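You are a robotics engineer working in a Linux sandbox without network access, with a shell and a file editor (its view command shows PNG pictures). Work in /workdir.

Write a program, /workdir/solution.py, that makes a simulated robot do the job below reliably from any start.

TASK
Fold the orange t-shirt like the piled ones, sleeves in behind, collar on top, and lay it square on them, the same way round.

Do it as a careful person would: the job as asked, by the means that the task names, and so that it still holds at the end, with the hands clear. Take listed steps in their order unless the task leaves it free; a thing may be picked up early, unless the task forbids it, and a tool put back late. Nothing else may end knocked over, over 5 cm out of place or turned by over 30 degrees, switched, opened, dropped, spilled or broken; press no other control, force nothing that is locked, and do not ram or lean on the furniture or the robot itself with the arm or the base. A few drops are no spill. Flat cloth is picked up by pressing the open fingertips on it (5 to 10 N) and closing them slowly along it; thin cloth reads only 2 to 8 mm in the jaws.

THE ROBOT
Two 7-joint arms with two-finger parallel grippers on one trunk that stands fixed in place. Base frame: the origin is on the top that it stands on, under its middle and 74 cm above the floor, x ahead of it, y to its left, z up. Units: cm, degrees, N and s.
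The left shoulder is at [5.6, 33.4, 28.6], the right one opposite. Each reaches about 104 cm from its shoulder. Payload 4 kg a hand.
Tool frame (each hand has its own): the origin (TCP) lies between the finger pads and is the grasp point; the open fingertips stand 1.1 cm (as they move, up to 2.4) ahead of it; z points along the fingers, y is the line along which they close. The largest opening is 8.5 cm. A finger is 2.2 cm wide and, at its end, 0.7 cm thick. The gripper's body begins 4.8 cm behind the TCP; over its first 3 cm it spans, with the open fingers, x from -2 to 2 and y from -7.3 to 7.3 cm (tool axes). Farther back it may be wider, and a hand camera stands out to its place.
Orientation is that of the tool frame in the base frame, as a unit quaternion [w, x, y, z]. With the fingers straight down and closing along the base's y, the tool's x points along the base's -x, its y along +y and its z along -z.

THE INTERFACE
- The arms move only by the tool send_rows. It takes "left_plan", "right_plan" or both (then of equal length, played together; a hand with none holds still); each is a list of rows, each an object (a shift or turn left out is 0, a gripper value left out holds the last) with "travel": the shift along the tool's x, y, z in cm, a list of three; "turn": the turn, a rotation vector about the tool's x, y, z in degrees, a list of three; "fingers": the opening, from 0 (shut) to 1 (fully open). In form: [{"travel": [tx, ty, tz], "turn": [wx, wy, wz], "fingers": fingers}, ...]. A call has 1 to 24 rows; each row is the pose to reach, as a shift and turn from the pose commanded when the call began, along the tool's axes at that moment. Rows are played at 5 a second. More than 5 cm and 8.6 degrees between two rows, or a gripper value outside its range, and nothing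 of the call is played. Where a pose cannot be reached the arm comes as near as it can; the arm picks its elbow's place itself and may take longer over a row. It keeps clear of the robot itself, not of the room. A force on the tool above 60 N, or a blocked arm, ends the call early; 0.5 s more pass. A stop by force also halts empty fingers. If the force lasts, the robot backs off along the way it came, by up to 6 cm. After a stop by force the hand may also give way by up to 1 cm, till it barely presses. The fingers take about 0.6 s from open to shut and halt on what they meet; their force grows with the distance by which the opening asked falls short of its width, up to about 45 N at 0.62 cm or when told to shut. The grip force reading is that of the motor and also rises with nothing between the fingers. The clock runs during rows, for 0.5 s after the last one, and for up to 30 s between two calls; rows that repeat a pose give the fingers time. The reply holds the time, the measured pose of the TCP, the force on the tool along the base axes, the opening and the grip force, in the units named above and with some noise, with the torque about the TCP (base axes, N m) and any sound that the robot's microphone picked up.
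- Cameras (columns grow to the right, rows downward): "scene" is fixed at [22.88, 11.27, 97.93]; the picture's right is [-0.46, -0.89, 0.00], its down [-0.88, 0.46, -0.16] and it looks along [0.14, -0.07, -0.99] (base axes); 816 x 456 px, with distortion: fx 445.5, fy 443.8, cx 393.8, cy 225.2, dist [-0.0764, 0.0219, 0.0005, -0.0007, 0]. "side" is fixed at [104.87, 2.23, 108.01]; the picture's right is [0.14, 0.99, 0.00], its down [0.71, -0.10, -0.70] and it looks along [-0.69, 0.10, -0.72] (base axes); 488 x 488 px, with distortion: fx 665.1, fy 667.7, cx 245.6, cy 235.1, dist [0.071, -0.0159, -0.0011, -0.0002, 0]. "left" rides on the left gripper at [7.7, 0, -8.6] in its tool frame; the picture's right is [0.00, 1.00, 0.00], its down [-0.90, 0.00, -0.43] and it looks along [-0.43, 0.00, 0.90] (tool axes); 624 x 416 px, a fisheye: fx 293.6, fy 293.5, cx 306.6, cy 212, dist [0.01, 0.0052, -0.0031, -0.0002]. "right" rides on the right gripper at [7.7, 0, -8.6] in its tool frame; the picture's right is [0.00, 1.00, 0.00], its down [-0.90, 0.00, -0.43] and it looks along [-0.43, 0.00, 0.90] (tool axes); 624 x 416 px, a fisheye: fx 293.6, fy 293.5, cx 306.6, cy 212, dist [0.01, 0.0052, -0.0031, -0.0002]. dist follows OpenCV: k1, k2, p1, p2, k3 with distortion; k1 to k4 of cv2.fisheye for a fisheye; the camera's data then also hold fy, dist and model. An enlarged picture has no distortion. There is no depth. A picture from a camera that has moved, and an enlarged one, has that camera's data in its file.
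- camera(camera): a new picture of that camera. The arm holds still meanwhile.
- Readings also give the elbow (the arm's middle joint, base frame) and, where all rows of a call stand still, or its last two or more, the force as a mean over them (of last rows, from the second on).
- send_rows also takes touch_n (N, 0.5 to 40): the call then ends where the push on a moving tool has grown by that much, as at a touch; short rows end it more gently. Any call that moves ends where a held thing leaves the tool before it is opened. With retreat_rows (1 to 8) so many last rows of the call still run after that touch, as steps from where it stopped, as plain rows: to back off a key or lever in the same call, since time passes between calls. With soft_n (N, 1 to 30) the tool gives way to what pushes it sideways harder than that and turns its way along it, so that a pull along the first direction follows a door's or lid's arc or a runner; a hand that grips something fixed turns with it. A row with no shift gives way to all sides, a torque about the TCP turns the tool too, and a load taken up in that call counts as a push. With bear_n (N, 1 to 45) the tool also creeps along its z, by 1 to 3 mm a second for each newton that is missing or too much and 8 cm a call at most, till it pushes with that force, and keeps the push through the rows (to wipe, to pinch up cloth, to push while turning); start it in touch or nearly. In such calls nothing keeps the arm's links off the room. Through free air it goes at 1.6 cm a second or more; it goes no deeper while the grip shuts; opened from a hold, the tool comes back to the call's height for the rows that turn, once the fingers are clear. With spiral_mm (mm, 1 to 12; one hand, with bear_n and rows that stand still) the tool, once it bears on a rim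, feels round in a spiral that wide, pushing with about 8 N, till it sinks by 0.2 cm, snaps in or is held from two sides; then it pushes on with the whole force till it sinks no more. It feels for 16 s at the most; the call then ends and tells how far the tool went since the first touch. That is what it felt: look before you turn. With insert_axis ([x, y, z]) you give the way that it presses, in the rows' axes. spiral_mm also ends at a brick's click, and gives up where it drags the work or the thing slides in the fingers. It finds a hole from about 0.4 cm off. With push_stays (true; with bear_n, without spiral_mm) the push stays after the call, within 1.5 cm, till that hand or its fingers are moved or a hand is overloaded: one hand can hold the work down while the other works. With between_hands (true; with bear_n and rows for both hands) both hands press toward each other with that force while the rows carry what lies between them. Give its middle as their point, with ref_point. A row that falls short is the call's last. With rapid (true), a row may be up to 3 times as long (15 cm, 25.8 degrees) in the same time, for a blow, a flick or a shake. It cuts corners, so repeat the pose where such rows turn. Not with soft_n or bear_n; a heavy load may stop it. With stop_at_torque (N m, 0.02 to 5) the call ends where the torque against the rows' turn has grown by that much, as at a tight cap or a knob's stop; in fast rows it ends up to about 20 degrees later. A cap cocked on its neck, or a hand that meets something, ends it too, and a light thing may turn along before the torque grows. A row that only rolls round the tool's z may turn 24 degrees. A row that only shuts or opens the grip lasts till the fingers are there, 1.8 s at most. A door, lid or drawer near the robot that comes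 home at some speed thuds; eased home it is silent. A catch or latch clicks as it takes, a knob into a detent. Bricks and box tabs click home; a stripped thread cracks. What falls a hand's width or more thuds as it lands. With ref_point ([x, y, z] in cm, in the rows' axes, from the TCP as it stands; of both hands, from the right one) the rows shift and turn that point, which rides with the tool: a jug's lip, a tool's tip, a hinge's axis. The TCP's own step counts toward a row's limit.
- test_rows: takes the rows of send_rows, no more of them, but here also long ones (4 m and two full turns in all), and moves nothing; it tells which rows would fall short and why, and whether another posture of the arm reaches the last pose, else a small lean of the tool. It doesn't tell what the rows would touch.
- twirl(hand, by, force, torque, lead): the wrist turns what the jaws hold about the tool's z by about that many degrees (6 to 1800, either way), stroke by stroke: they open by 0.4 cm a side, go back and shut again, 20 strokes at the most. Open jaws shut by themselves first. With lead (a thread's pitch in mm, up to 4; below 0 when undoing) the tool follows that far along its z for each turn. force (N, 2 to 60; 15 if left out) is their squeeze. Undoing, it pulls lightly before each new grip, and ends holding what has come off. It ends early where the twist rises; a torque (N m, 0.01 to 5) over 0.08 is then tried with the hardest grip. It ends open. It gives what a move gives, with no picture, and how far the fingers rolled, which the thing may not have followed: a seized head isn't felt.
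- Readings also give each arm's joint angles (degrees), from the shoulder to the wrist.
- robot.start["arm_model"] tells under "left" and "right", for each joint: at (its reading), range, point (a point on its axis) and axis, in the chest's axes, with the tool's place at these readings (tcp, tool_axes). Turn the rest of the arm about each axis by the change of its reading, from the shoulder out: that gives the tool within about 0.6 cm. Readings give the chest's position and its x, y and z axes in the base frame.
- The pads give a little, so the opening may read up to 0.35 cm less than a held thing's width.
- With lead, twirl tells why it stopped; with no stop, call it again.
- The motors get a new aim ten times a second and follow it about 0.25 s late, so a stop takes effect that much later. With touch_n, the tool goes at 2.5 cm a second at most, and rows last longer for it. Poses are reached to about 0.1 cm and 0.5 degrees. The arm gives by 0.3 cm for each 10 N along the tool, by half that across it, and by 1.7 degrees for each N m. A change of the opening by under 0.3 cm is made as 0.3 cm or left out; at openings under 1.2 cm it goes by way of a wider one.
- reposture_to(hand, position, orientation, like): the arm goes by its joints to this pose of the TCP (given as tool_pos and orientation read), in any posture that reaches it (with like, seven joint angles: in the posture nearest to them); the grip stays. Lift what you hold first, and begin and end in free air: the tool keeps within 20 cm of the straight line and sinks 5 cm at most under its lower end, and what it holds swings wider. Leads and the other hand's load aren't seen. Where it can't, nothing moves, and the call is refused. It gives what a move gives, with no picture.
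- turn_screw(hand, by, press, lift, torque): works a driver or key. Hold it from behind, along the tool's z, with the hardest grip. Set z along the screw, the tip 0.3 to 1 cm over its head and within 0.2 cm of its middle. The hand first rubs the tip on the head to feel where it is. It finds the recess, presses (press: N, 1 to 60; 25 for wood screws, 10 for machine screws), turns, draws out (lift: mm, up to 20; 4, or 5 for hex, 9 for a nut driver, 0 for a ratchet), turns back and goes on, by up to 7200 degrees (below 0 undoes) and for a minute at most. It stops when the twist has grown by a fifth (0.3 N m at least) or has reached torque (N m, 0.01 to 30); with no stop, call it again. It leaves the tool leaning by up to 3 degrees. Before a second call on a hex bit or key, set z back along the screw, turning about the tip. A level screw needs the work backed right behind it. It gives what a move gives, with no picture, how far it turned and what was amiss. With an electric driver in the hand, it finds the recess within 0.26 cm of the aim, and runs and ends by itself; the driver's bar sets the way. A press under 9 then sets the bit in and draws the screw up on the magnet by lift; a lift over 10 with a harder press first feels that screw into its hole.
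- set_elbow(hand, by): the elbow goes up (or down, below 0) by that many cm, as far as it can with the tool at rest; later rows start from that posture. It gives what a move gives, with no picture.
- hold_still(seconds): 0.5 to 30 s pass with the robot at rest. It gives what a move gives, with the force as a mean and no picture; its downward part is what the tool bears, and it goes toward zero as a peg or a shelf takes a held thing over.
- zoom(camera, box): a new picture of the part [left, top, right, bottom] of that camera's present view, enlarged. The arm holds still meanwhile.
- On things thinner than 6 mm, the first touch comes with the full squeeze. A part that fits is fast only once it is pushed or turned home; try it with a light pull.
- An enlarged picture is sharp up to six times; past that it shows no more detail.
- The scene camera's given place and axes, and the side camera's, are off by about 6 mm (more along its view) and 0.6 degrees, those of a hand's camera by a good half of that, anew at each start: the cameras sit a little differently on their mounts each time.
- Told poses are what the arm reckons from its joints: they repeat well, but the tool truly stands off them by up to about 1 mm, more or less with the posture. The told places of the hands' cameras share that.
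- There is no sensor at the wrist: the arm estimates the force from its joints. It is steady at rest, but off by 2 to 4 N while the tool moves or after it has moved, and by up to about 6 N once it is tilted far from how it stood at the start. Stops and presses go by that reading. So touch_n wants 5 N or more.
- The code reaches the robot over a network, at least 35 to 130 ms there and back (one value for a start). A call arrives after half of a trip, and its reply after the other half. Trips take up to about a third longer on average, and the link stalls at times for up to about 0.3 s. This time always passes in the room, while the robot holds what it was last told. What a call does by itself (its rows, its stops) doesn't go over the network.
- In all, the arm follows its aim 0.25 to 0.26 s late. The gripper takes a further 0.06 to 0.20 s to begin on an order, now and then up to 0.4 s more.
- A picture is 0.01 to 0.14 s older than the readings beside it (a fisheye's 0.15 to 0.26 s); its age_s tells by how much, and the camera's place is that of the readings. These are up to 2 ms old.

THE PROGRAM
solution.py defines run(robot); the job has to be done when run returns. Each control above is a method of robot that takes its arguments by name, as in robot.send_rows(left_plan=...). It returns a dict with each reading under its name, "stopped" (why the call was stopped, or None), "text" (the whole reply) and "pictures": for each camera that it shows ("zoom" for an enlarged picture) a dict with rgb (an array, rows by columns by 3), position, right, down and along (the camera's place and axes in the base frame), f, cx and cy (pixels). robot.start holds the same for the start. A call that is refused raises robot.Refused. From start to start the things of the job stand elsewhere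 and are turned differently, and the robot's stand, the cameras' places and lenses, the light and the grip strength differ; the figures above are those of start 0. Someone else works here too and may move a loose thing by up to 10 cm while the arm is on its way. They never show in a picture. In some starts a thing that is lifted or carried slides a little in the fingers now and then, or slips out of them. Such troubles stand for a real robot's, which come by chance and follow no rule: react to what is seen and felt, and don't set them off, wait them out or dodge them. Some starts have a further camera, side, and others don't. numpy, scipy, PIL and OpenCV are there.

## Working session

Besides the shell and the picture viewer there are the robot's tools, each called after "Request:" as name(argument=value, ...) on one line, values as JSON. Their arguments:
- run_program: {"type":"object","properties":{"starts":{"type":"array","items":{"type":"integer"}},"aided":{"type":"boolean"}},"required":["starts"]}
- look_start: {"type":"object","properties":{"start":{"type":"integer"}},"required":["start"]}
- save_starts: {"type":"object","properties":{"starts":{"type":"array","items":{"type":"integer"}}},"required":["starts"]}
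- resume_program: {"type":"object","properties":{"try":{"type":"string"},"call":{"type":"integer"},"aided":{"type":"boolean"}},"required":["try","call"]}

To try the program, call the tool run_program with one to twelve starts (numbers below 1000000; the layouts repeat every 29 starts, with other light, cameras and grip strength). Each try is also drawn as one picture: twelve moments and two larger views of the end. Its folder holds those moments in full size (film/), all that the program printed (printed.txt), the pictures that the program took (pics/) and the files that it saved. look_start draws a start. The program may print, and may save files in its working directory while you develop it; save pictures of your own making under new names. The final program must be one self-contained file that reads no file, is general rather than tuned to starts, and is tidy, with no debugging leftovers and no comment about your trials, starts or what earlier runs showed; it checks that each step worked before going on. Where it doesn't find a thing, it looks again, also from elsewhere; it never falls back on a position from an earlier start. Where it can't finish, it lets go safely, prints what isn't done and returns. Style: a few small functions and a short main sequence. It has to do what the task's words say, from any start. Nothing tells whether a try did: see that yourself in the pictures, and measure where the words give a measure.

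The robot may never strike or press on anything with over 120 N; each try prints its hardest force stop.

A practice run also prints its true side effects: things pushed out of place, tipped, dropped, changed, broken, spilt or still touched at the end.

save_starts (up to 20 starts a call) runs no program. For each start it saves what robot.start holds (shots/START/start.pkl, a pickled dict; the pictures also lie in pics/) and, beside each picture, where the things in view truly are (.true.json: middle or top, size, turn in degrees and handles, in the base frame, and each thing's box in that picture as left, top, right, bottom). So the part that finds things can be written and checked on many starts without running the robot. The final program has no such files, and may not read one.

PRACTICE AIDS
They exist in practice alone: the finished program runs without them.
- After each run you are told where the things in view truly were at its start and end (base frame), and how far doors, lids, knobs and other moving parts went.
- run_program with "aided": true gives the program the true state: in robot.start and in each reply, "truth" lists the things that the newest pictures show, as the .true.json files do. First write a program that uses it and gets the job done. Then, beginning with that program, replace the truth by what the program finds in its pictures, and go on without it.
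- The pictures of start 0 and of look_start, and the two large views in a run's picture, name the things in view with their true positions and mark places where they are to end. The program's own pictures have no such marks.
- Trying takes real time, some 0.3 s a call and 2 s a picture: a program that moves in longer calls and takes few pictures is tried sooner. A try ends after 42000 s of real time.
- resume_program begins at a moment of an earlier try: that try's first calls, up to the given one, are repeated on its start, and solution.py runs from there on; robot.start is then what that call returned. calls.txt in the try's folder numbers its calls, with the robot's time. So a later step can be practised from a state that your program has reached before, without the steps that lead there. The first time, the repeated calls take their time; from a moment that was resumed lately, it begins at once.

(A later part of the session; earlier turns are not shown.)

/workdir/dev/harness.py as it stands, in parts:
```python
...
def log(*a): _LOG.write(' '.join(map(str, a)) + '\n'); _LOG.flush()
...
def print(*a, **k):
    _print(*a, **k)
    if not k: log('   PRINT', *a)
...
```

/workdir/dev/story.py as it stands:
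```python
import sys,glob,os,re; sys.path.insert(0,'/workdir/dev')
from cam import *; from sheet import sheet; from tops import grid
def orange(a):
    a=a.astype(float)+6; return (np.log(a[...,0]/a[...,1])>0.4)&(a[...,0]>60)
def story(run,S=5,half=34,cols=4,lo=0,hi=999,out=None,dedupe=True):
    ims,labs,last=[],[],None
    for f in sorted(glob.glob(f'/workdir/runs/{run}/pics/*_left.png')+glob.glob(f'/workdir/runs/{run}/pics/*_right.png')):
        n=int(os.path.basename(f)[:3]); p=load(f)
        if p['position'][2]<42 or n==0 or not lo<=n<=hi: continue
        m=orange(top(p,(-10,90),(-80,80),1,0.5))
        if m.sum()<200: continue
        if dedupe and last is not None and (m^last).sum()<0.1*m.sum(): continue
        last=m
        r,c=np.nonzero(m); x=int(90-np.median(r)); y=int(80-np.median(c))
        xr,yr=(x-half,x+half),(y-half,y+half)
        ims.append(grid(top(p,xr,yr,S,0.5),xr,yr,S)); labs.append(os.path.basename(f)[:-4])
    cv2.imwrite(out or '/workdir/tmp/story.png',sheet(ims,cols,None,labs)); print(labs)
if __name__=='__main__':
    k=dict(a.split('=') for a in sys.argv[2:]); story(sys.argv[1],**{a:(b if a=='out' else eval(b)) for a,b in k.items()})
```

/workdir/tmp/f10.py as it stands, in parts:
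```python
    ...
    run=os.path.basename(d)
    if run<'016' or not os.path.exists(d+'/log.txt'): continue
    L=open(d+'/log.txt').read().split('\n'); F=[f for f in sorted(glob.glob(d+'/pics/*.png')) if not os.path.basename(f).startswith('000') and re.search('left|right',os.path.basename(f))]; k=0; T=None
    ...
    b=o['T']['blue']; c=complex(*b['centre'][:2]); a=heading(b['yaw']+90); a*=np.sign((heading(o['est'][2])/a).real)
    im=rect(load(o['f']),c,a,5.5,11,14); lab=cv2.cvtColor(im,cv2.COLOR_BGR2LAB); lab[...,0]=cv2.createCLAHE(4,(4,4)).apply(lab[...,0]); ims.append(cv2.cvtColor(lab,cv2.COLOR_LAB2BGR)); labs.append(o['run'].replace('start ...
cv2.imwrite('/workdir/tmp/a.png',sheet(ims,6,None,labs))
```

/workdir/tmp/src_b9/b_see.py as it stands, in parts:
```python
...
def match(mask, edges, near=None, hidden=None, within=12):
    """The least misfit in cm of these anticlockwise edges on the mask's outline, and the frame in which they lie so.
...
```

Request:
run_program(starts=[496,499,505,511,500,509,493,514,508,502,494,518], aided=true)

```text
start 496: the program ran to its end; ended at 188 s after 114 calls; force stops 0; side effects: none; picture: runs/022_start496/film.png
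truly, at the start (base frame, cm): orange t-shirt middle [24.5, -1.1, 2.6], its own corners (two of the hem, then the upper outer ends) [[24.1, 0.8, 0.1], [21.2, -5.2, 0.1], [19.5, -9.1, 0.5], [26.9, 8.5, 0.1]], the middle of its top edge [15.0, -7.5, 0.1], 24% lying open; folded blue t-shirt middle [48.0, 39.6, 3.1], turned 59.0 degrees; folded green t-shirt middle [48.0, 39.9, 1.0], turned 56.0 degrees
truly, at the end (base frame, cm): orange t-shirt middle [49.8, 39.1, 5.9], its own corners (two of the hem, then the upper outer ends) [[43.6, 38.8, 5.1], [48.2, 43.5, 4.6], [42.2, 38.5, 5.6], [47.2, 45.2, 4.3]], the middle of its top edge [39.5, 45.9, 4.3], 27% lying open
The shirt lies folded on the pile.

start 499: the program ran to its end; ended at 204 s after 118 calls; force stops 0; side effects: none; picture: runs/022_start499/film.png
truly, at the start (base frame, cm): orange t-shirt middle [26.1, -9.5, 2.6], its own corners (two of the hem, then the upper outer ends) [[24.4, -8.7, 0.1], [27.6, -14.6, 0.1], [29.7, -18.3, 0.5], [19.7, -1.9, 0.1]], the middle of its top edge [25.8, -21.0, 0.1], 24% lying open; folded blue t-shirt middle [31.8, 19.8, 3.1], turned 109.0 degrees; folded green t-shirt middle [31.5, 20.3, 1.0], turned 106.0 degrees
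truly, at the end (base frame, cm): orange t-shirt middle [34.0, 18.9, 6.0], its own corners (two of the hem, then the upper outer ends) [[27.6, 11.7, 4.5], [28.5, 20.7, 4.3], [28.1, 14.9, 5.3], [28.2, 19.8, 4.3]], the middle of its top edge [21.9, 14.8, 4.3], 28% lying open
The shirt lies folded on the pile.

start 505: the program ran to its end; ended at 267 s after 136 calls; force stops 0; side effects: lemon tee is still touched; picture: runs/022_start505/film.png
truly, at the start (base frame, cm): orange t-shirt middle [17.5, 6.9, 2.6], its own corners (two of the hem, then the upper outer ends) [[19.4, 6.5, 0.1], [15.2, 11.7, 0.1], [12.5, 15.0, 0.5], [25.1, 0.6, 0.1]], the middle of its top edge [15.9, 18.3, 0.1], 24% lying open; white laundry tub middle [57.0, 57.0, 5.0], turned -87.0 degrees; folded blue t-shirt middle [25.6, -15.6, 3.1], turned -75.0 degrees; folded green t-shirt middle [25.8, -15.8, 1.0], turned -78.0 degrees
truly, at the end (base frame, cm): orange t-shirt middle [28.7, 28.5, 1.2], its own corners (two of the hem, then the upper outer ends) [[24.4, 20.7, 0.3], [18.4, 10.6, 0.4], [43.8, 17.4, 0.5], [35.1, 43.6, 0.3]], the middle of its top edge [36.5, 39.4, 0.6], 47% lying open; folded blue t-shirt middle [25.6, -15.6, 3.1], turned -75.0 degrees; folded green t-shirt middle [25.8, -15.8, 1.0], turned -78.0 degrees; white laundry tub middle [57.0, 57.0, 5.0], turned -87.0 degrees
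Setback: the shirt has slipped from the fingers
Setback: the shirt has slipped from the fingers
wall

start 511: the program ran to its end; ended at 216 s after 119 calls; force stops 0; side effects: none; picture: runs/022_start511/film.png
truly, at the start (base frame, cm): orange t-shirt middle [30.5, -17.9, 2.6], its own corners (two of the hem, then the upper outer ends) [[28.7, -17.4, 0.1], [32.7, -22.7, 0.1], [35.3, -26.0, 0.5], [23.0, -11.4, 0.1]], the middle of its top edge [31.9, -29.3, 0.1], 24% lying open; folded blue t-shirt middle [30.2, 18.7, 3.1], turned 88.0 degrees; folded green t-shirt middle [30.4, 19.8, 1.0], turned 86.0 degrees
truly, at the end (base frame, cm): orange t-shirt middle [32.1, 19.3, 5.8], its own corners (two of the hem, then the upper outer ends) [[23.7, 15.9, 5.0], [26.9, 20.5, 5.1], [27.0, 16.1, 6.0], [28.6, 19.5, 5.2]], the middle of its top edge [19.9, 20.4, 4.3], 29% lying open
The shirt lies folded on the pile.

start 500: the program ran to its end; ended at 207 s after 116 calls; force stops 0; side effects: none; picture: runs/022_start500/film.png
truly, at the start (base frame, cm): orange t-shirt middle [34.7, 6.4, 2.6], its own corners (two of the hem, then the upper outer ends) [[34.7, 8.3, 0.1], [30.7, 2.9, 0.1], [28.3, -0.6, 0.5], [38.8, 15.4, 0.1]], the middle of its top edge [24.2, 1.7, 0.1], 24% lying open; folded blue t-shirt middle [52.8, 23.9, 3.1], turned 33.0 degrees; folded green t-shirt middle [53.9, 24.4, 1.0], turned 30.0 degrees
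truly, at the end (base frame, cm): orange t-shirt middle [54.1, 22.4, 5.8], its own corners (two of the hem, then the upper outer ends) [[48.0, 26.5, 5.4], [59.7, 30.2, 6.2], [51.2, 27.5, 6.5], [51.6, 24.7, 5.4]], the middle of its top edge [48.3, 32.6, 4.3], 28% lying open
The shirt lies folded on the pile.

start 509: the program ran to its end; ended at 289 s after 143 calls; force stops 0; side effects: none; picture: runs/022_start509/film.png
truly, at the start (base frame, cm): orange t-shirt middle [30.5, 3.2, 2.6], its own corners (two of the hem, then the upper outer ends) [[29.0, 4.4, 0.1], [30.1, -2.2, 0.1], [30.9, -6.3, 0.5], [26.9, 12.4, 0.1]], the middle of its top edge [26.4, -7.6, 0.1], 24% lying open; folded blue t-shirt middle [42.8, 29.8, 3.1], turned 16.0 degrees; folded green t-shirt middle [43.4, 29.4, 1.0], turned 14.0 degrees
truly, at the end (base frame, cm): orange t-shirt middle [34.9, 2.6, 1.8], its own corners (two of the hem, then the upper outer ends) [[38.5, 10.2, 1.3], [58.0, 9.6, 3.0], [35.0, 0.7, 0.1], [17.9, 7.4, 0.2]], the middle of its top edge [24.2, -11.4, 0.2], 42% lying open
Setback: the shirt has slipped from the fingers
wall

start 493: the program ran to its end; ended at 264 s after 149 calls; force stops 0; side effects: none; picture: runs/022_start493/film.png
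truly, at the start (base frame, cm): orange t-shirt middle [31.3, 1.7, 2.6], its own corners (two of the hem, then the upper outer ends) [[31.2, 3.6, 0.1], [27.4, -1.9, 0.1], [25.1, -5.5, 0.5], [35.1, 10.8, 0.1]], the middle of its top edge [21.0, -3.3, 0.1], 24% lying open; folded blue t-shirt middle [44.4, 28.3, 3.1], turned 28.0 degrees; folded green t-shirt middle [45.3, 28.5, 1.0], turned 26.0 degrees
truly, at the end (base frame, cm): orange t-shirt middle [46.5, 28.2, 6.0], its own corners (two of the hem, then the upper outer ends) [[39.6, 33.4, 4.3], [48.2, 35.2, 4.3], [49.6, 36.2, 4.5], [43.2, 32.1, 4.3]], the middle of its top edge [39.6, 38.8, 4.3], 28% lying open
The shirt lies folded on the pile.

start 514: the program ran to its end; ended at 291 s after 153 calls; force stops 0; side effects: lemon tee is still touched; picture: runs/022_start514/film.png
truly, at the start (base frame, cm): orange t-shirt middle [32.6, -29.3, 2.6], its own corners (two of the hem, then the upper outer ends) [[30.7, -28.9, 0.1], [34.9, -34.1, 0.1], [37.5, -37.4, 0.5], [25.0, -22.9, 0.1]], the middle of its top edge [34.2, -40.7, 0.1], 24% lying open; folded blue t-shirt middle [25.3, 6.5, 3.1], turned 90.0 degrees; folded green t-shirt middle [25.4, 7.4, 1.0], turned 88.0 degrees
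truly, at the end (base frame, cm): orange t-shirt middle [20.4, -29.9, 0.8], its own corners (two of the hem, then the upper outer ends) [[20.1, -2.1, 0.2], [30.8, -24.7, 0.2], [8.3, -49.9, 0.7], [38.6, -25.1, 0.1]], the middle of its top edge [23.2, -45.7, 0.2], 49% lying open; white laundry tub middle [-12.0, -72.0, 5.0], turned 93.0 degrees; folded green t-shirt middle [25.6, 8.6, 1.0], turned 86.0 degrees; folded blue t-shirt middle [26.0, 9.3, 3.1], turned 87.0 degrees
wall

start 508: the program ran to its end; ended at 256 s after 134 calls; force stops 0; side effects: none; picture: runs/022_start508/film.png
truly, at the start (base frame, cm): orange t-shirt middle [28.1, -13.0, 2.6], its own corners (two of the hem, then the upper outer ends) [[26.6, -11.9, 0.1], [28.3, -18.4, 0.1], [29.5, -22.4, 0.5], [23.7, -4.2, 0.1]], the middle of its top edge [25.1, -24.1, 0.1], 24% lying open; folded blue t-shirt middle [29.7, 12.2, 3.1], turned 59.0 degrees; folded green t-shirt middle [30.5, 12.4, 1.0], turned 56.0 degrees
truly, at the end (base frame, cm): orange t-shirt middle [30.6, 11.1, 5.9], its own corners (two of the hem, then the upper outer ends) [[18.1, 7.1, 4.9], [30.5, 17.4, 5.5], [23.7, 13.5, 4.5], [27.0, 14.1, 4.7]], the middle of its top edge [20.7, 17.8, 4.3], 30% lying open
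The shirt lies folded on the pile.

start 502: the program ran to its end; ended at 233 s after 130 calls; force stops 0; side effects: none; picture: runs/022_start502/film.png
truly, at the start (base frame, cm): orange t-shirt middle [20.5, 15.7, 2.6], its own corners (two of the hem, then the upper outer ends) [[21.9, 14.4, 0.1], [21.1, 21.0, 0.1], [20.5, 25.2, 0.5], [23.6, 6.4, 0.1]], the middle of its top edge [25.1, 26.3, 0.1], 24% lying open; folded blue t-shirt middle [25.1, -9.6, 3.1], turned -68.0 degrees; white laundry tub middle [57.0, 67.0, 5.0], turned -87.0 degrees; folded green t-shirt middle [25.3, -10.4, 1.0], turned -70.0 degrees
truly, at the end (base frame, cm): orange t-shirt middle [23.4, -10.5, 5.7], its own corners (two of the hem, then the upper outer ends) [[27.1, -1.7, 4.7], [32.9, -10.9, 5.0], [28.5, -5.6, 5.7], [29.3, -10.6, 5.8]], the middle of its top edge [34.1, -5.8, 4.3], 29% lying open
The shirt lies folded on the pile.

start 494: the program ran to its end; ended at 278 s after 147 calls; force stops 0; side effects: none; picture: runs/022_start494/film.png
truly, at the start (base frame, cm): orange t-shirt middle [22.5, 6.5, 2.6], its own corners (two of the hem, then the upper outer ends) [[21.4, 8.0, 0.1], [21.2, 1.3, 0.1], [21.1, -2.9, 0.5], [20.8, 16.2, 0.1]], the middle of its top edge [16.4, -3.3, 0.1], 24% lying open; folded blue t-shirt middle [49.8, 30.3, 3.1], turned 65.0 degrees; folded green t-shirt middle [50.1, 30.9, 1.0], turned 63.0 degrees
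truly, at the end (base frame, cm): orange t-shirt middle [50.8, 30.2, 5.9], its own corners (two of the hem, then the upper outer ends) [[40.1, 29.4, 4.6], [45.4, 36.3, 4.7], [45.8, 30.4, 5.5], [48.1, 32.8, 5.2]], the middle of its top edge [40.7, 34.6, 4.3], 27% lying open
The shirt lies folded on the pile.

start 518: the program ran to its end; ended at 222 s after 118 calls; force stops 0; side effects: none; picture: runs/022_start518/film.png
truly, at the start (base frame, cm): orange t-shirt middle [31.1, -17.5, 2.6], its own corners (two of the hem, then the upper outer ends) [[29.5, -16.4, 0.1], [31.7, -22.8, 0.1], [33.0, -26.8, 0.5], [26.2, -8.9, 0.1]], the middle of its top edge [28.8, -28.7, 0.1], 24% lying open; folded blue t-shirt middle [29.6, 22.6, 3.1], turned 90.0 degrees
truly, at the end (base frame, cm): orange t-shirt middle [31.2, 23.4, 5.8], its own corners (two of the hem, then the upper outer ends) [[23.8, 19.1, 4.6], [26.2, 26.0, 5.1], [24.6, 20.9, 6.1], [26.5, 24.4, 5.1]], the middle of its top edge [18.7, 23.9, 4.3], 29% lying open
The shirt lies folded on the pile.
```

```bash
cd /workdir; python3 tmp/f2.py 022; for r in 496 499 511 500 493 508 502 494 518; do grep -h "flaws" runs/022_start$r/log.txt | tr -d "'"; done; for r in 496 499 505 511 500 509 493 514 508 502 494 518; do tail -3 runs/022_start$r/log.txt | grep -o "^[0-9]* t[0-9.]* w[0-9]*" | tail -1; grep -o "^[0-9]* t[0-9.]* w[0-9]*" runs/022_start$r/log.txt | tail -1; done | uniq
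```

```text
022_start493  est -0.3 -0.3  0.0 | top 10.5 bottom -10.6 | top L  8.0 R  -6.5 bottom L  7.6 R  -9.4 | neck 11.2 -0.3 rel -1.0 z 8.6 pile  119 strip 41.9 19.6
022_start494  est  0.4 -0.3 -0.2 | top 10.2 bottom  -9.9 | top L  8.8 R  -8.9 bottom L  7.9 R  -8.6 | neck 10.1 -0.1 rel  0.0 z 8.4 pile  155 strip 42.8 19.3
022_start496  est -0.6 -0.1 -0.4 | top  9.6 bottom -10.5 | top L  8.5 R  -9.9 bottom L  7.8 R  -9.0 | neck 10.5 -1.0 rel -0.3 z 8.4 pile  149 strip 42.5 18.2
022_start499  est -0.4  0.6 -0.5 | top  8.5 bottom -10.8 | top L 11.6 R  -7.1 bottom L  8.7 R  -8.0 | neck 11.0  1.5 rel -0.8 z 9.3 pile -161 strip 43.4 18.8
022_start500  est  0.1 -0.6  0.2 | top  9.6 bottom -11.1 | top L  7.6 R  -9.4 bottom L  8.6 R  -9.2 | neck  9.7 -1.0 rel -0.1 z 8.3 pile  123 strip 42.8 19.5
022_start502  est -0.0  1.2 -0.4 | top  9.3 bottom -11.4 | top L 10.2 R  -7.4 bottom L  9.1 R  -8.3 | neck  9.8  0.4 rel -1.0 z 8.2 pile   24 strip 44.0 19.0
022_start508  est -0.3  0.4  0.6 | top  8.3 bottom -10.3 | top L 11.1 R  -9.5 bottom L  8.3 R  -8.3 | neck 10.6 -0.2 rel -0.9 z 8.8 pile  149 strip 42.0 18.8
022_start511  est -0.5 -0.0  0.3 | top 10.0 bottom -11.4 | top L  8.3 R  -9.7 bottom L  7.7 R  -9.2 | neck 10.6 -0.4 rel  0.3 z 8.3 pile  176 strip 43.2 20.5
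022_start518  est -0.3 -0.2  3.0 | top 10.5 bottom -10.9 | top L 10.2 R  -8.2 bottom L  8.0 R  -9.3 | neck 11.3  0.6 rel -0.4 z 8.4 pile  177 strip 43.0 20.0
[ -0.2   0.1   0.3   9.6 -10.8   9.4  -8.5   8.2  -8.8  10.5  -0.   -0.5
   8.5]
[0.3 0.5 1.  0.8 0.5 1.3 1.2 0.5 0.5 0.5 0.7 0.5 0.3]
   flaws {edges: 0.44, size: 0.61, sticks: 0.49, is: 0.58, front: 0.23, collar: 0.18, pile: 0.0}
   flaws {edges: 0.72, size: 0.59, sticks: 0.79, is: 0.65, front: 0.61, collar: 0.12, pile: 0.0}
   flaws {edges: 0.33, size: 0.44, sticks: 0.33, is: 0.45, front: 0.2, collar: 0.0, pile: 0.0}
   flaws {edges: 0.24, size: 0.42, sticks: 0.42, is: 0.59, front: 0.24, collar: 0.21, pile: 0.0}
   flaws {edges: 0.38, size: 0.48, sticks: 0.37, is: 0.46, front: 0.44, collar: 0.33, pile: 0.0}
   flaws {edges: 0.51, size: 0.67, sticks: 0.52, is: 0.67, front: 0.36, collar: 0.23, pile: 0.0}
   flaws {edges: 0.43, size: 0.58, sticks: 0.47, is: 0.51, front: 0.18, collar: 0.05, pile: 0.0}
   flaws {edges: 0.27, size: 0.13, sticks: 0.36, is: 0.5, front: 0.16, collar: 0.1, pile: 0.0}
   flaws {edges: 0.38, size: 0.16, sticks: 0.5, is: 0.4, front: 0.23, collar: 0.18, pile: 0.0}
114 t187.8 w4609
118 t204.0 w4873
136 t266.4 w6768
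119 t216.3 w5331
116 t207.2 w5209
143 t288.6 w6506
149 t264.3 w6319
153 t290.8 w6533
134 t256.2 w5868
130 t233.0 w5657
147 t277.6 w6240
118 t221.4 w5682
```

```bash
cd /workdir; python3 dev/brief.py 022_start505 022_start509 022_start514 | cut -c1-260 | head -120
```

```text
== 022_start505

13 t37 [1.83 1.70 0.38 1.26 1.19 1.95] draw_out r(27,-0,2)3.04 
15 t40 [] draw_out r(27,0,0)0.4 ->r(32,27) 
30 t68 [] open_out l(33,27,2)3.04 r(57,-3,2)3.04 
33 t73 [] open_out l(33,27,0)0.49 r(57,-3,1)0.52 taut48 
    38 lay_flat/open_out/stretch !! stopped in row 2 (right hand): the held thing left the tool; the commanded pose is now the measured one
 <Setback: the shirt has slipped from the fingers> ->l(40,13) 
50 t106 [2.50 1.80 1.55 1.66 1.65 2.01] draw_out r(39,4,2)3.01 
52 t109 [] draw_out r(39,4,1)0.4 ->r(32,28) 
65 t133 [] open_out l(34,27,2)3.04 r(49,-4,2)3.01 
68 t138 [] open_out l(35,27,1)0.68 r(49,-4,0)0.0 
70 t141 [] open_out r(49,-3,2)4.48 
72 t144 [] open_out r(49,-3,1)0.85 taut37 ->l(27,45) r(15,11) 
90 t182 [1.83 1.37 0.59 1.21 1.28 1.72] spread l(26,44,2)3.01 r(44,34,2)3.01 
93 t187 [] spread l(27,44,1)0.43 r(43,34,0)0.13 
    94 spread/hang/carry !! stopped in row 14 (right hand): the held thing left the tool; the commanded pose is now the measured one
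 <Setback: the shirt has slipped from the fingers> ->l(40,12) 
108 t215 [2.43 1.77 1.06 1.59 1.54 1.99] draw_out r(39,4,2)3.04 
110 t219 [] draw_out r(39,4,1)0.68 ->r(32,28) 
123 t242 [] open_out l(33,29,2)3.04 r(47,-2,2)3.01 
126 t247 [] open_out l(34,28,1)0.52 r(47,-2,0)0.32 taut45 <wall>
== 022_start509

11 t33 [1.74 1.73 1.29 1.26 1.15 1.96] draw_out r(26,13,2)3.0 
13 t36 [] draw_out r(26,14,0)0.4 ->r(30,-18) 
27 t62 [] open_out l(19,20,2)3.0 r(28,-18,2)3.0 
30 t67 [] open_out l(19,19,1)0.4 r(28,-18,1)0.65 taut41 ->l(20,27) r(6,-11) 
47 t102 [0.67 0.51 0.54 1.24 1.27 1.28] spread l(44,6,2)3.0 r(31,-17,2)3.04 
50 t107 [] spread l(43,7,0)0.32 r(30,-16,0)0.4 ->l(36,-18) r(9,-18) 
66 t139 [0.79 0.79 0.26 0.82] spread l(10,19,3)3.04 r(34,20,4)3.0 
69 t144 [] spread l(10,18,1)0.15 r(34,19,3)0.15 <Setback: the shirt has slipped from the fingers> ->r(24,-2) 
81 t169 [1.92 1.74 1.84 1.52 1.43 1.97] draw_out l(15,-6,2)3.04 
83 t173 [] draw_out l(15,-6,0)0.36 ->l(58,10) 
97 t197 [] open_out l(58,9,2)3.0 r(23,-5,2)3.04 
100 t201 [] open_out l(58,9,0)0.32 r(23,-5,1)0.44 taut42 ->l(20,28) r(6,-11) 
116 t232 [2.00 1.24 0.54 1.21 1.27 1.68] spread l(5,-14,2)2.96 r(26,-16,2)2.96 
119 t237 [] spread l(5,-13,0)0.25 r(27,-15,0)0.29 ->l(36,-16) r(14,-19) 
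132 t265 [1.44 1.06 0.50 1.08 1.01 1.27] draw_out l(14,-17,2)2.96 
134 t268 [] draw_out l(13,-18,0)0.36 ->l(58,10) <wall>
== 022_start514

11 t31 [1.74 1.73 0.91 1.29 1.17 1.97] draw_out r(23,-22,3)2.95 
13 t35 [] draw_out r(23,-22,1)0.35 ->r(27,-53) 
27 t60 [] open_out l(30,-12,2)3.0 r(27,-52,2)3.05 
30 t64 [] open_out l(30,-13,0)0.2 r(27,-52,0)0.4 taut48 ->l(18,-7) r(9,-54) 
46 t94 [1.31 1.10 0.63 0.64 0.88 1.60] spread l(37,-34,2)2.95 r(12,-43,3)3.0 
49 t99 [] spread l(37,-34,1)0.2 r(13,-42,1)0.35 ->l(18,-43) r(43,-47) 
64 t130 [0.51 0.51 0.61 1.27 1.33 1.48] spread l(29,-8,2)3.05 r(49,-30,2)2.95 
67 t135 [] spread l(28,-9,0)0.25 r(48,-31,0)0.25 ->l(23,-2) r(52,-8) 
82 t161 [1.00 0.77 0.53 0.86 0.56 1.52] spread l(50,-10,2)2.95 r(31,-35,2)2.95 
85 t167 [] spread l(49,-9,0)0.4 r(30,-34,0)0.33 ->l(46,-47) r(15,-42) 
98 t192 [1.65 0.85 0.56 0.69 0.78 1.45] spread l(49,-28,3)2.95 r(47,-48,2)3.08 
101 t197 [] spread l(47,-28,1)0.0 r(46,-48,1)0.35 
103 t199 [] spread l(47,-29,2)4.47 
105 t203 [] spread l(46,-29,0)0.55 ->l(45,-45) r(25,-45) 
118 t231 [0.92 0.91 0.56 1.12 1.05 1.61] draw_out r(41,-11,2)3.0 
120 t235 [] draw_out r(41,-11,0)0.35 ->r(27,-52) 
134 t258 [] open_out l(41,-12,2)2.95 r(26,-52,2)3.05 
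137 t263 [] open_out l(41,-12,0)0.53 r(26,-52,0)0.35 taut48 ->l(17,-6) r(9,-53) 
152 t289 [1.71 1.23 0.58 0.57 0.69 1.67] spread l(32,-34,2)3.0 r(11,-50,3)3.05 <wall>
```

```bash
cd /workdir; sed -i "s/if run<'016' or/if run<sys.argv[1] or/; s/sheet(ims,6,None,labs)/sheet(ims,5,None,labs)/; s/; lab=cv2.cvtColor(im,cv2.COLOR_BGR2LAB); lab\[...,0\]=cv2.createCLAHE(4,(4,4)).apply(lab\[...,0\]); ims.append(cv2.cvtColor(lab,cv2.COLOR_LAB2BGR))/; ims.append(boxes(im,11,16))/; s/5.5,11,14)/5.5,11,16)/" tmp/f10.py; python3 tmp/f10.py 022; cp tmp/a.png tmp/b.png; cat dev/stories.py | head -30; python3 dev/stories.py 022_start505 022_start509 022_start514
```

```text
9
import sys; sys.path.insert(0,'/workdir/dev')
from story import *
k=dict(S=2.7,half=34,cols=8,lo=9); out='/workdir/tmp/a.png'; ims=[]
for a in sys.argv[1:]:
    if a.startswith('out='): out=a[4:]
    elif '=' in a: k[a.split('=')[0]]=eval(a.split('=')[1])
for r in sys.argv[1:]:
    if '=' not in r: story(r,**k,out='/workdir/tmp/s.png'); ims.append(cv2.imread('/workdir/tmp/s.png'))
W=max(i.shape[1] for i in ims); cv2.imwrite(out,np.vstack([np.pad(i,((0,6),(0,W-i.shape[1]),(0,0))) for i in ims]))
['012_left', '033_left', '059_left', '076_left', '105_left', '124_left', '127_left', '142_left']
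['011_left', '029_left', '054_left', '078_left', '097_left', '114_left', '135_left', '154_left']
['011_right', '029_right', '053_right', '075_right', '093_right', '113_right', '137_right', '153_right', '172_right']
```

View /workdir/tmp/b.png

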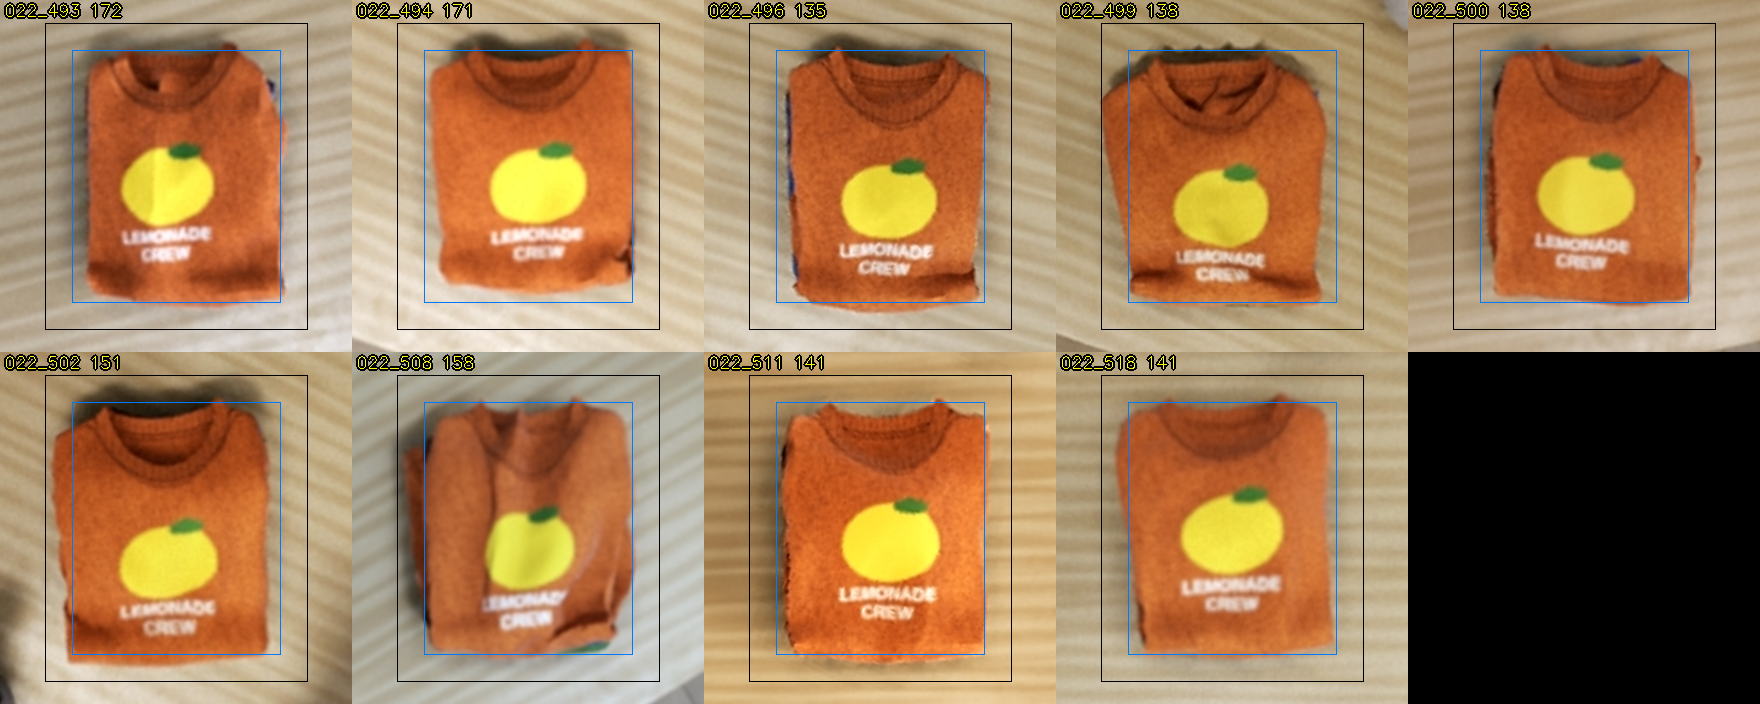

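View /workdir/tmp/a.png

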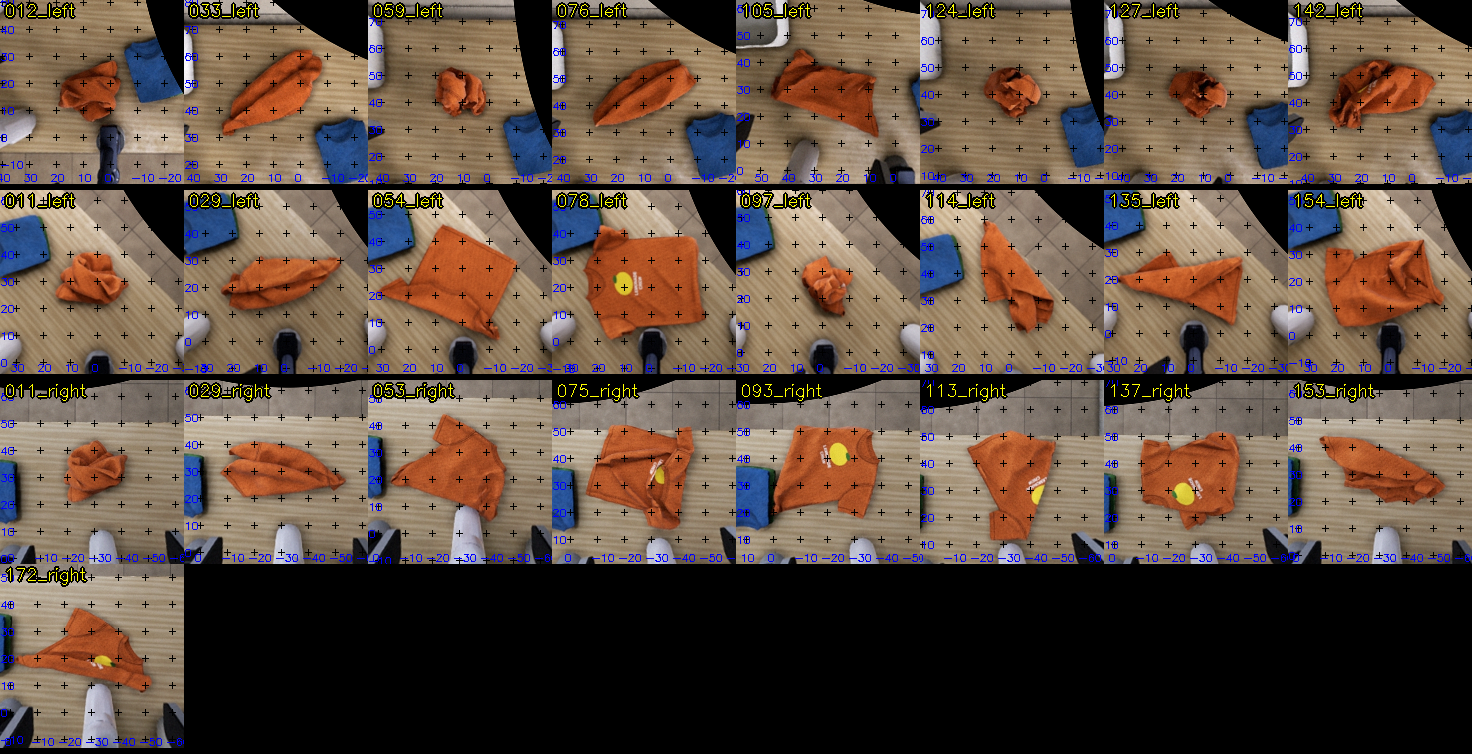

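```bash
cd /workdir; awk '/^6[3-9] t|^7[0-4] t/{p=1} /^76 t/{p=0} p' runs/022_start509/log.txt | cut -c1-330; echo; grep -n "ready\|folding min\|piling" runs/022_start509/log.txt; echo; awk '/^3[0-9] t/{p=1} /^40 t/{p=0} p' runs/022_start505/log.txt | cut -c1-330; echo; awk '/^9[0-5] t/{p=1} /^96 t/{p=0} p' runs/022_start505/log.txt | cut -c1-330
```

```text
63 t138.0 w3351 pinch/hover_over/travel  | l [9.9,18.8,12.5,-21.4,-28.5,11] F[1,0,2] w3.04 ff0 q[28,20,-21,132,-9,57,-22] | r [34.1,20.3,12.6,-21.5,-33.7,13.4] F[2,-1,0] w3.0 ff0 q[37,60,-20,51,-17,83,-67]
64 t138.0 w3353 spread/pinch/hover_over left TRUTH own [[8.5,-19.6,0.2],[37.6,-15.7,-1.8],[39.9,17.5,3.5],[3.9,13.9,0.1]] neck [21.4,23.7,0.2] open 0.89 top 5.4
65 t138.0 w3355 spread/pinch/hover_over right TRUTH own [[8.5,-19.6,0.2],[37.6,-15.7,-1.8],[39.9,17.5,3.5],[3.9,13.9,0.1]] neck [21.4,23.7,0.2] open 0.89 top 5.4
66 t139.4 w3371 spread/pinch/press_and_close  | l [9.7,18.8,2.6,-21.5,-28.6,11.5] F[1,-0,2] w3.04 ff0 q[33,38,-18,137,-5,34,-23] | r [34.2,20.4,3.5,-20.9,-34,13.9] F[-3,-3,13] w3.0 ff0 q[37,67,-20,54,-17,74,-61]
67 t141.1 w3447 spread/pinch/press_and_close  | l [9.8,18.8,0.7,-21.5,-28.6,11.5] F[2,-0,4] w3.04 ff0 q[34,42,-17,137,-5,30,-23] !! stopped in row 1 (left hand): TOUCH li 
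68 t142.1 w3492 spread/pinch/press_and_close  | r [34.2,20.5,3.2,-21,-33.8,13.8] F[1,-1,1] w2.96 ff0 q[37,67,-19,54,-17,74,-62] !! stopped in row 1 (right hand): TOUCH l 
69 t144.2 w3585 spread/pinch/press_and_close  | l [9.5,17.6,0.8,-21.5,-28.7,11.6] F[0,1,3] w0.15 ff2 q[35,42,-17,136,-6,31,-24] | r [33.9,19.3,3.2,-21,-33.7,13.8] F[1,-1,1] w0.15 ff29 q[36,66,-20,58,-17,72,-60]
70 t149.0 w3775 spread/hang/carry  | l [5,-22,39.8,-44.9,-17.3,-30.4] F[0,3,-0] w0.0 ff24 q[45,15,-43,83,-11,57,-36] | r [28.2,-30.4,39.8,-45.1,-9,4.7] F[1,0,0] w0.15 ff28 q[7,-6,6,92,-4,103,-46]
   PRINT Setback: the shirt has slipped from the fingers
71 t150.1 w3812 recovering/put_down/glide  | l [5.1,-21.9,45,-44.9,-17.2,-30.4] F[1,2,-2] w0.0 ff23 q[46,15,-43,74,-10,66,-39] | r [28.2,-30.3,45,-44.9,-0.1,0.3] F[2,-1,-1] w0.15 ff28 q[9,-11,2,85,0,106,-52]
72 t154.6 w3963 recovering/put_down/travel  | l [32.7,37.6,43.9,10,-0.3,-0.3] F[-2,-0,1] w2.49 ff0 q[-1,-5,8,83,1,103,-1] | r [23.8,-2.2,49.9,60,5.5,8.6] F[2,-1,1] w0.15 ff28 q[37,2,-24,66,1,102,-1]
73 t158.0 w4096 recovering/put_down/carry  | l [32.7,37.7,44,9.9,0.2,0.4] F[-2,-1,-2] w2.49 ff0 q[-1,-5,8,83,1,102,-1] | r [23.7,-2.4,9,60,8.5,5] F[0,-0,2] w0.15 ff29 q[51,20,-18,128,27,27,-31]
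74 t158.0 w4101 do_job/recovering/put_down scene TRUTH own [[28.3,-4.2,0.1],[32.7,-2.1,0.1],[29,-3.2,6.3],[21.7,-2.8,0.1]] neck [18.7,-6.3,4.7] open 0.16 top 10.9
75 t158.0 w4105 do_job/recovering/put_down side TRUTH own [[28.3,-4.2,0.1],[32.7,-2.1,0.1],[29,-3.2,6.3],[21.7,-2.8,0.1]] neck [18.7,-6.3,4.7] open 0.16 top 10.9

9:   folding min 27.5

30 t67.7 w1285 open_out/pinch/press_and_close  | l [33,27.4,2.2,-44.4,-7.1,7.1] F[-1,0,1] w3.04 ff0 q[30,32,16,129,-7,29,36] | r [56.9,-3,1.9,122.3,-0.2,0.1] F[-0,-0,-0] w3.04 ff0 q[19,56,-24,72,23,57,76]
31 t69.3 w1334 open_out/pinch/press_and_close  | l [33,27.4,0.4,-44.4,-7,7.1] F[-3,0,3] w3.04 ff0 q[28,35,15,130,-8,26,37] !! stopped in row 1 (left hand): TOUCH li 
32 t71.0 w1399 open_out/pinch/press_and_close  | r [57,-2.9,0.6,122.3,-0.3,0] F[-1,-3,3] w2.2 ff1 q[19,57,-23,72,24,56,76] !! stopped in row 1 (right hand): TOUCH l 
33 t73.0 w1504 open_out/pinch/press_and_close  | l [33.1,27.2,0.4,-44.5,-7,6.9] F[-3,1,3] w0.49 ff20 q[28,34,15,130,-8,26,37] | r [56.9,-2.9,0.7,122.3,-0.1,0.1] F[0,-2,4] w0.52 ff2 q[19,57,-23,72,24,56,76]
34 t79.6 w1851 lay_flat/open_out/squeeze  | r [56.9,-2.9,0.7,122.3,-0.3,0] F[0,-0,0] w0.49 ff2 q[19,57,-23,72,24,56,76]
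35 t83.8 w2041 open_out/hang/carry  | l [64,32.9,35,-109.9,10,-0] F[-3,1,0] w0.49 ff20 q[6,30,13,56,-7,85,114] | r [50.4,-3.3,34.7,70.2,10.3,-0.2] F[0,-0,-0] w0.49 ff2 q[27,25,-18,64,15,84,26]
36 t83.8 w2045 lay_flat/open_out/hang scene TRUTH own [[64.4,30.7,8.3],[54,2.9,5],[49,-7.4,33.9],[62.7,32.1,33.6]] neck [53.2,16.7,24.8] open 0.19 top 37.3
37 t83.8 w2049 lay_flat/open_out/hang side TRUTH own [[63.8,31,8.3],[54.4,2.7,5],[48.9,-7.4,33.9],[62.7,32.1,33.6]] neck [53,16.8,24.8] open 0.19 top 37.3
38 t86.2 w2137 lay_flat/open_out/stretch  | l [65.6,37.4,34.9,-109.8,10,-0] F[-2,1,-1] w0.49 ff20 q[2,33,15,51,-10,88,119] | r [48.8,-7.7,34.7,70,10.2,0.1] F[0,0,-0] w0.0 ff17 q[22,20,-18,73,12,80,30] !! stopped in row 2 (right hand): the held thing left the tool; the commanded pose is now the measured one 
39 t87.3 w2178 lay_flat/open_out/stretch 
   PRINT Setback: the shirt has slipped from the fingers

90 t181.7 w5139 spread/pinch/press_and_close  | l [26.4,44.5,2.3,23,-11.6,-4.7] F[-1,-0,1] w3.01 ff0 q[-18,31,13,133,-9,30,16] | r [44,33.5,2.5,93.1,-1.2,21.3] F[-0,-0,-0] w3.01 ff0 q[45,68,-30,48,18,50,31]
91 t183.3 w5192 spread/pinch/press_and_close  | l [26.5,44.5,0.8,22.9,-11.4,-4.6] F[-2,-1,4] w3.01 ff0 q[-19,33,11,133,-10,27,16] !! stopped in row 1 (left hand): TOUCH li 
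92 t185.1 w5255 spread/pinch/press_and_close  | r [44.1,33.5,0.5,93.1,-1.3,21.2] F[1,-0,2] w3.01 ff0 q[45,70,-29,49,18,48,32] !! stopped in row 1 (right hand): TOUCH l 
93 t187.1 w5353 spread/pinch/press_and_close  | l [26.9,43.9,0.9,23,-11.4,-5] F[-1,-0,3] w0.43 ff4 q[-18,33,11,133,-11,28,16] | r [43.3,33.6,0.5,93.2,-1.3,21.2] F[0,-1,-0] w0.13 ff20 q[45,69,-29,50,18,48,31]
94 t190.6 w5477 spread/hang/carry  | l [35.2,26.9,46.4,-12.9,4.9,-8.5] F[-2,0,-1] w0.36 ff3 q[5,-5,2,79,-8,101,8] | r [42.4,9.3,46.7,57.1,11.3,18.9] F[0,-1,1] w0.0 ff16 q[33,20,-23,54,6,86,4] !! stopped in row 14 (right hand): the held thing left the tool; the commanded pose is now the measured one 
   PRINT Setback: the shirt has slipped from the fingers
95 t191.8 w5505 recovering/put_down/glide  | l [35.2,26.9,45,-12.9,5,8.7] F[-2,2,-1] w0.36 ff3 q[12,-3,-9,79,10,102,-7] | r [42.4,9.3,45,57.2,-0.1,21.9] F[2,-0,1] w0.0 ff16 q[27,26,-25,49,-4,91,8]
```

```bash
cd /workdir; cat > tmp/g1.py <<'E'
"""grip widths after the pinch against slips"""
import glob,os,re,collections,numpy as np
R=collections.defaultdict(list)
for d in sorted(glob.glob('/workdir/runs/0[12][0-9]_start*/log.txt')):
    run=d.split('/')[-2]
    if run<'016': continue
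    L=open(d).read().split('\n'); cur={}; op=None; sq=False
    def flush():
        for h,v in cur.items(): R[op].append((run,h,*v))
        cur.clear()
    for l in L:
        m=re.match(r'(\d+) t\S+ w\d+ (\S+)',l)
        if m:
            H=re.findall(r'\| ([lr]) \[([^]]*)\] F\S+ w(\S+) ff(\S+)',l)
            if 'press_and_close' in m[2] and 'TOUCH' not in l:
                for h,p,w,ff in H:
                    if .11<float(w)<2.4: op=m[2].split('/')[0]; cur[h]=[int(m[1]),float(w),float(ff),float(w),False]
            elif 'let_go' in m[2] or 'put_down' in m[2]: flush()
            else:
                for h,p,w,ff in H:
                    if h in cur:
                        if float(w)<=.12 or ('left the tool' in l and ('(%s'%h) in l): cur[h][4]=m[2].split('/')[-2][:5]+':%s'%w
                        else: cur[h][3]=min(cur[h][3],float(w))
    flush()
for op,r in R.items():
    w=np.array([x[3] for x in r]); print(op,len(r),'hist',np.histogram(w,[.1,.175,.225,.275,.35,.5,3])[0],'ff<15:',sum(x[4]<15 for x in r))
    for x in r:
        if x[6]: print('    SLIP',x)
    print('    thin ok:',[(x[0][-8:],x[3],x[4],x[5]) for x in r if x[3]<.225 and not x[6]])
E
python3 tmp/g1.py
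```

```text
draw_out 94 hist [ 0  0  1 17 62 14] ff<15: 57
    thin ok: []
open_out 172 hist [  2   8   7  19 105  31] ff<15: 72
    SLIP ('017_start15', 'l', 30, 0.43, 8.0, 0.17, 'open_:0.0')
    SLIP ('017_start15', 'l', 63, 0.13, 30.0, 0.13, 'hang:0.0')
    SLIP ('018_start21', 'l', 114, 0.28, 5.0, 0.24, 'open_:0.08')
    SLIP ('019_start414', 'l', 31, 0.31, 3.0, 0.29, 'open_:0.0')
    SLIP ('019_start428', 'l', 54, 0.32, 5.0, 0.23, 'open_:0.0')
    SLIP ('022_start505', 'r', 33, 0.52, 2.0, 0.49, 'open_:0.0')
    thin ok: [('7_start0', 0.2, 45.0, 0.2), ('_start16', 0.19, 28.0, 0.19), ('_start21', 0.2, 24.0, 0.2), ('start408', 0.2, 6.0, 0.2), ('start421', 0.2, 42.0, 0.2), ('start428', 0.16, 24.0, 0.16), ('start439', 0.19, 9.0, 0.15), ('start440', 0.19, 33.0, 0.19), ('start514', 0.2, 9.0, 0.15)]
spread 215 hist [  7  16  21  64 100   7] ff<15: 139
    SLIP ('017_start16', 'r', 47, 0.16, 28.0, 0.16, 'hang:0.06')
    SLIP ('022_start505', 'r', 93, 0.13, 20.0, 0.13, 'hang:0.0')
    SLIP ('022_start509', 'l', 69, 0.15, 2.0, 0.15, 'hang:0.0')
    thin ok: [('_start24', 0.2, 38.0, 0.2), ('_start13', 0.16, 8.0, 0.16), ('_start19', 0.19, 42.0, 0.19), ('_start23', 0.17, 45.0, 0.17), ('_start23', 0.2, 6.0, 0.2), ('_start16', 0.19, 28.0, 0.19), ('start421', 0.2, 8.0, 0.2), ('start437', 0.2, 29.0, 0.2), ('start439', 0.19, 7.0, 0.19), ('start440', 0.19, 33.0, 0.19), ('start455', 0.19, 7.0, 0.19), ('start455', 0.19, 36.0, 0.19), ('start462', 0.2, 44.0, 0.2), ('start462', 0.17, 44.0, 0.17), ('start493', 0.2, 44.0, 0.2), ('start494', 0.2, 34.0, 0.2), ('start494', 0.2, 34.0, 0.2), ('start508', 0.22, 6.0, 0.22), ('start509', 0.15, 29.0, 0.15), ('start514', 0.2, 10.0, 0.2)]
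tuck 161 hist [ 0  1 18 41 97  4] ff<15: 127
    thin ok: [('_start15', 0.2, 30.0, 0.2)]
pile_up 74 hist [ 0  0  0  1  4 69] ff<15: 22
    thin ok: []
```

```bash
cd /workdir; cat > tmp/g2.py <<'E'
import glob,re
for d in sorted(glob.glob('/workdir/runs/02[0-9]_start*/log.txt')):
    last={}; t=0
    for l in open(d):
        m=re.match(r'(\d+) t(\S+) w\d+ (\S+)',l)
        if not m: continue
        for h,p,F,w,ff in re.findall(r'\| ([lr]) \[([^]]*)\] F(\S+) w(\S+) ff(\S+)',l):
            if 'squeeze' in m[3]: print(d.split('/')[-2],m[1],h,'dt %.1f'%(float(m[2])-t),last[h],'->',(w,ff))
            if 'stretch' in m[3] and 'TOUCH' in l or 'left the tool' in l: print('         ',m[3].split('/')[-1],h,F,w,ff)
            last[h]=(w,ff)
        t=float(m[2])
E
python3 tmp/g2.py | head -150; cat tmp/sq.py | head -40
```

```text
021_start437 35 r dt 6.5 ('0.64', '13') -> ('0.64', '13')
          stretch l [-2,-3,-1] 0.32 29
          stretch r [2,3,-1] 0.6 13
021_start439 31 l dt 1.1 ('0.19', '9') -> ('0.15', '42')
          stretch l [-0,-4,1] 0.15 42
          stretch r [0,0,2] 0.4 42
021_start440 31 l dt 1.3 ('0.4', '5') -> ('0.28', '33')
          stretch l [-1,-2,1] 0.28 33
          stretch r [1,5,-1] 0.4 33
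          stretch l [-1,-2,-2] 0.47 33
          stretch r [1,3,-0] 0.19 33
          stretch l [-2,-2,-0] 0.36 16
          stretch r [2,3,0] 0.52 45
021_start445 159 l dt 1.4 ('0.23', '8') -> ('0.16', '45')
021_start445 160 r dt 2.0 ('0.29', '6') -> ('0.21', '45')
          stretch l [-2,-4,0] 0.16 44
          stretch r [2,3,0] 0.21 45
          stretch l [-2,-2,1] 0.41 37
          stretch r [1,3,0] 0.41 37
          stretch l [-1,-2,1] 0.41 37
          stretch r [0,3,-0] 0.51 37
021_start455 215 l dt 1.1 ('0.41', '14') -> ('0.32', '37')
021_start455 216 r dt 1.8 ('0.41', '11') -> ('0.32', '37')
          stretch l [-1,-2,-1] 0.32 37
          stretch r [1,2,-0] 0.32 37
021_start462 30 r dt 1.3 ('0.32', '10') -> ('0.23', '45')
          stretch l [-2,-1,-0] 0.35 17
          stretch r [1,4,1] 0.23 45
021_start462 81 l dt 1.2 ('0.23', '9') -> ('0.2', '45')
          stretch l [-0,-3,-0] 0.17 45
          stretch r [-1,3,-0] 0.35 17
          stretch l [-1,-3,2] 0.41 45
          stretch r [-0,3,2] 0.41 15
022_start493 31 l dt 5.7 ('0.51', '6') -> ('0.51', '6')
          stretch l [-2,-3,-1] 0.47 4
          stretch r [3,1,0] 0.47 45
022_start494 30 l dt 5.7 ('0.6', '11') -> ('0.6', '11')
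          stretch l [1,-4,-0] 0.47 34
          stretch r [1,-0,2] 0.45 34
022_start496 31 l dt 1.1 ('0.23', '9') -> ('0.23', '27')
          stretch l [0,-3,0] 0.19 28
          stretch r [2,2,-0] 0.46 28
022_start499 31 l dt 1.1 ('0.36', '10') -> ('0.32', '30')
          stretch l [-1,-2,-1] 0.32 30
          stretch r [0,0,-1] 0.4 30
022_start500 31 l dt 1.2 ('0.39', '9') -> ('0.33', '41')
          stretch l [-1,-4,-2] 0.27 41
          stretch r [2,2,-1] 0.39 41
          stretch l [-1,-3,0] 0.52 43
          stretch r [1,1,-1] 0.4 43
022_start505 34 r dt 6.6 ('0.52', '2') -> ('0.49', '2')
          stretch l [-2,1,-1] 0.49 20
          stretch r [0,0,-0] 0.0 17
022_start505 73 l dt 5.9 ('0.68', '9') -> ('0.65', '8')
022_start505 74 r dt 2.4 ('0.85', '3') -> ('0.43', '20')
          stretch l [-4,-3,-2] 0.49 20
          stretch r [1,2,-1] 0.4 20
          carry l [-2,0,-1] 0.36 3
          carry r [0,-1,1] 0.0 16
022_start505 127 l dt 5.8 ('0.52', '3') -> ('0.52', '4')
022_start505 128 r dt 1.2 ('0.32', '2') -> ('0.2', '20')
          stretch l [-3,-3,-0] 0.29 20
          stretch r [2,3,-2] 0.2 20
022_start508 31 l dt 2.0 ('0.33', '3') -> ('0.22', '24')
          stretch l [0,-4,0] 0.22 24
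          stretch r [2,2,0] 0.41 24
022_start509 31 l dt 1.1 ('0.4', '10') -> ('0.36', '29')
022_start509 32 r dt 6.6 ('0.65', '15') -> ('0.65', '14')
          stretch l [-1,-2,-0] 0.36 29
          stretch r [1,1,0] 0.61 14
022_start509 101 l dt 1.2 ('0.32', '6') -> ('0.25', '29')
          stretch l [-2,-3,0] 0.21 28
          stretch r [2,2,0] 0.4 29
022_start511 31 l dt 1.5 ('0.44', '8') -> ('0.36', '35')
          stretch l [-1,-3,-1] 0.36 34
          stretch r [0,4,-0] 0.41 35
022_start514 31 l dt 1.3 ('0.2', '9') -> ('0.2', '42')
          stretch l [0,-3,-0] 0.15 42
          stretch r [0,3,-0] 0.4 42
          stretch l [-1,-4,-1] 0.53 42
          stretch r [0,1,-2] 0.33 42
022_start518 31 r dt 5.8 ('0.61', '8') -> ('0.61', '9')
          stretch l [-0,-1,-2] 0.23 32
          stretch r [2,2,-0] 0.61 8
def run(robot):
    def show(t, r):
        print(t, round(r["time_s"], 1), *[(r[h + "_grip_width"], r[h + "_finger_force"]) for h in ("left", "right")])
    def grip(*cms):
        rows = [{"fingers": cm / 8.5} for cm in cms]
        show(cms, robot.send_rows(left_plan=rows, right_plan=rows))
    show("start", robot.start)
    show("still", robot.hold_still(seconds=0.5))
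    grip(0)
    grip(0.35)
    grip(0)
    grip(0.7)
    grip(0)
    grip(1.3)
    grip(0.6)
    grip(0)
    grip(1.3)
    grip(0)
```

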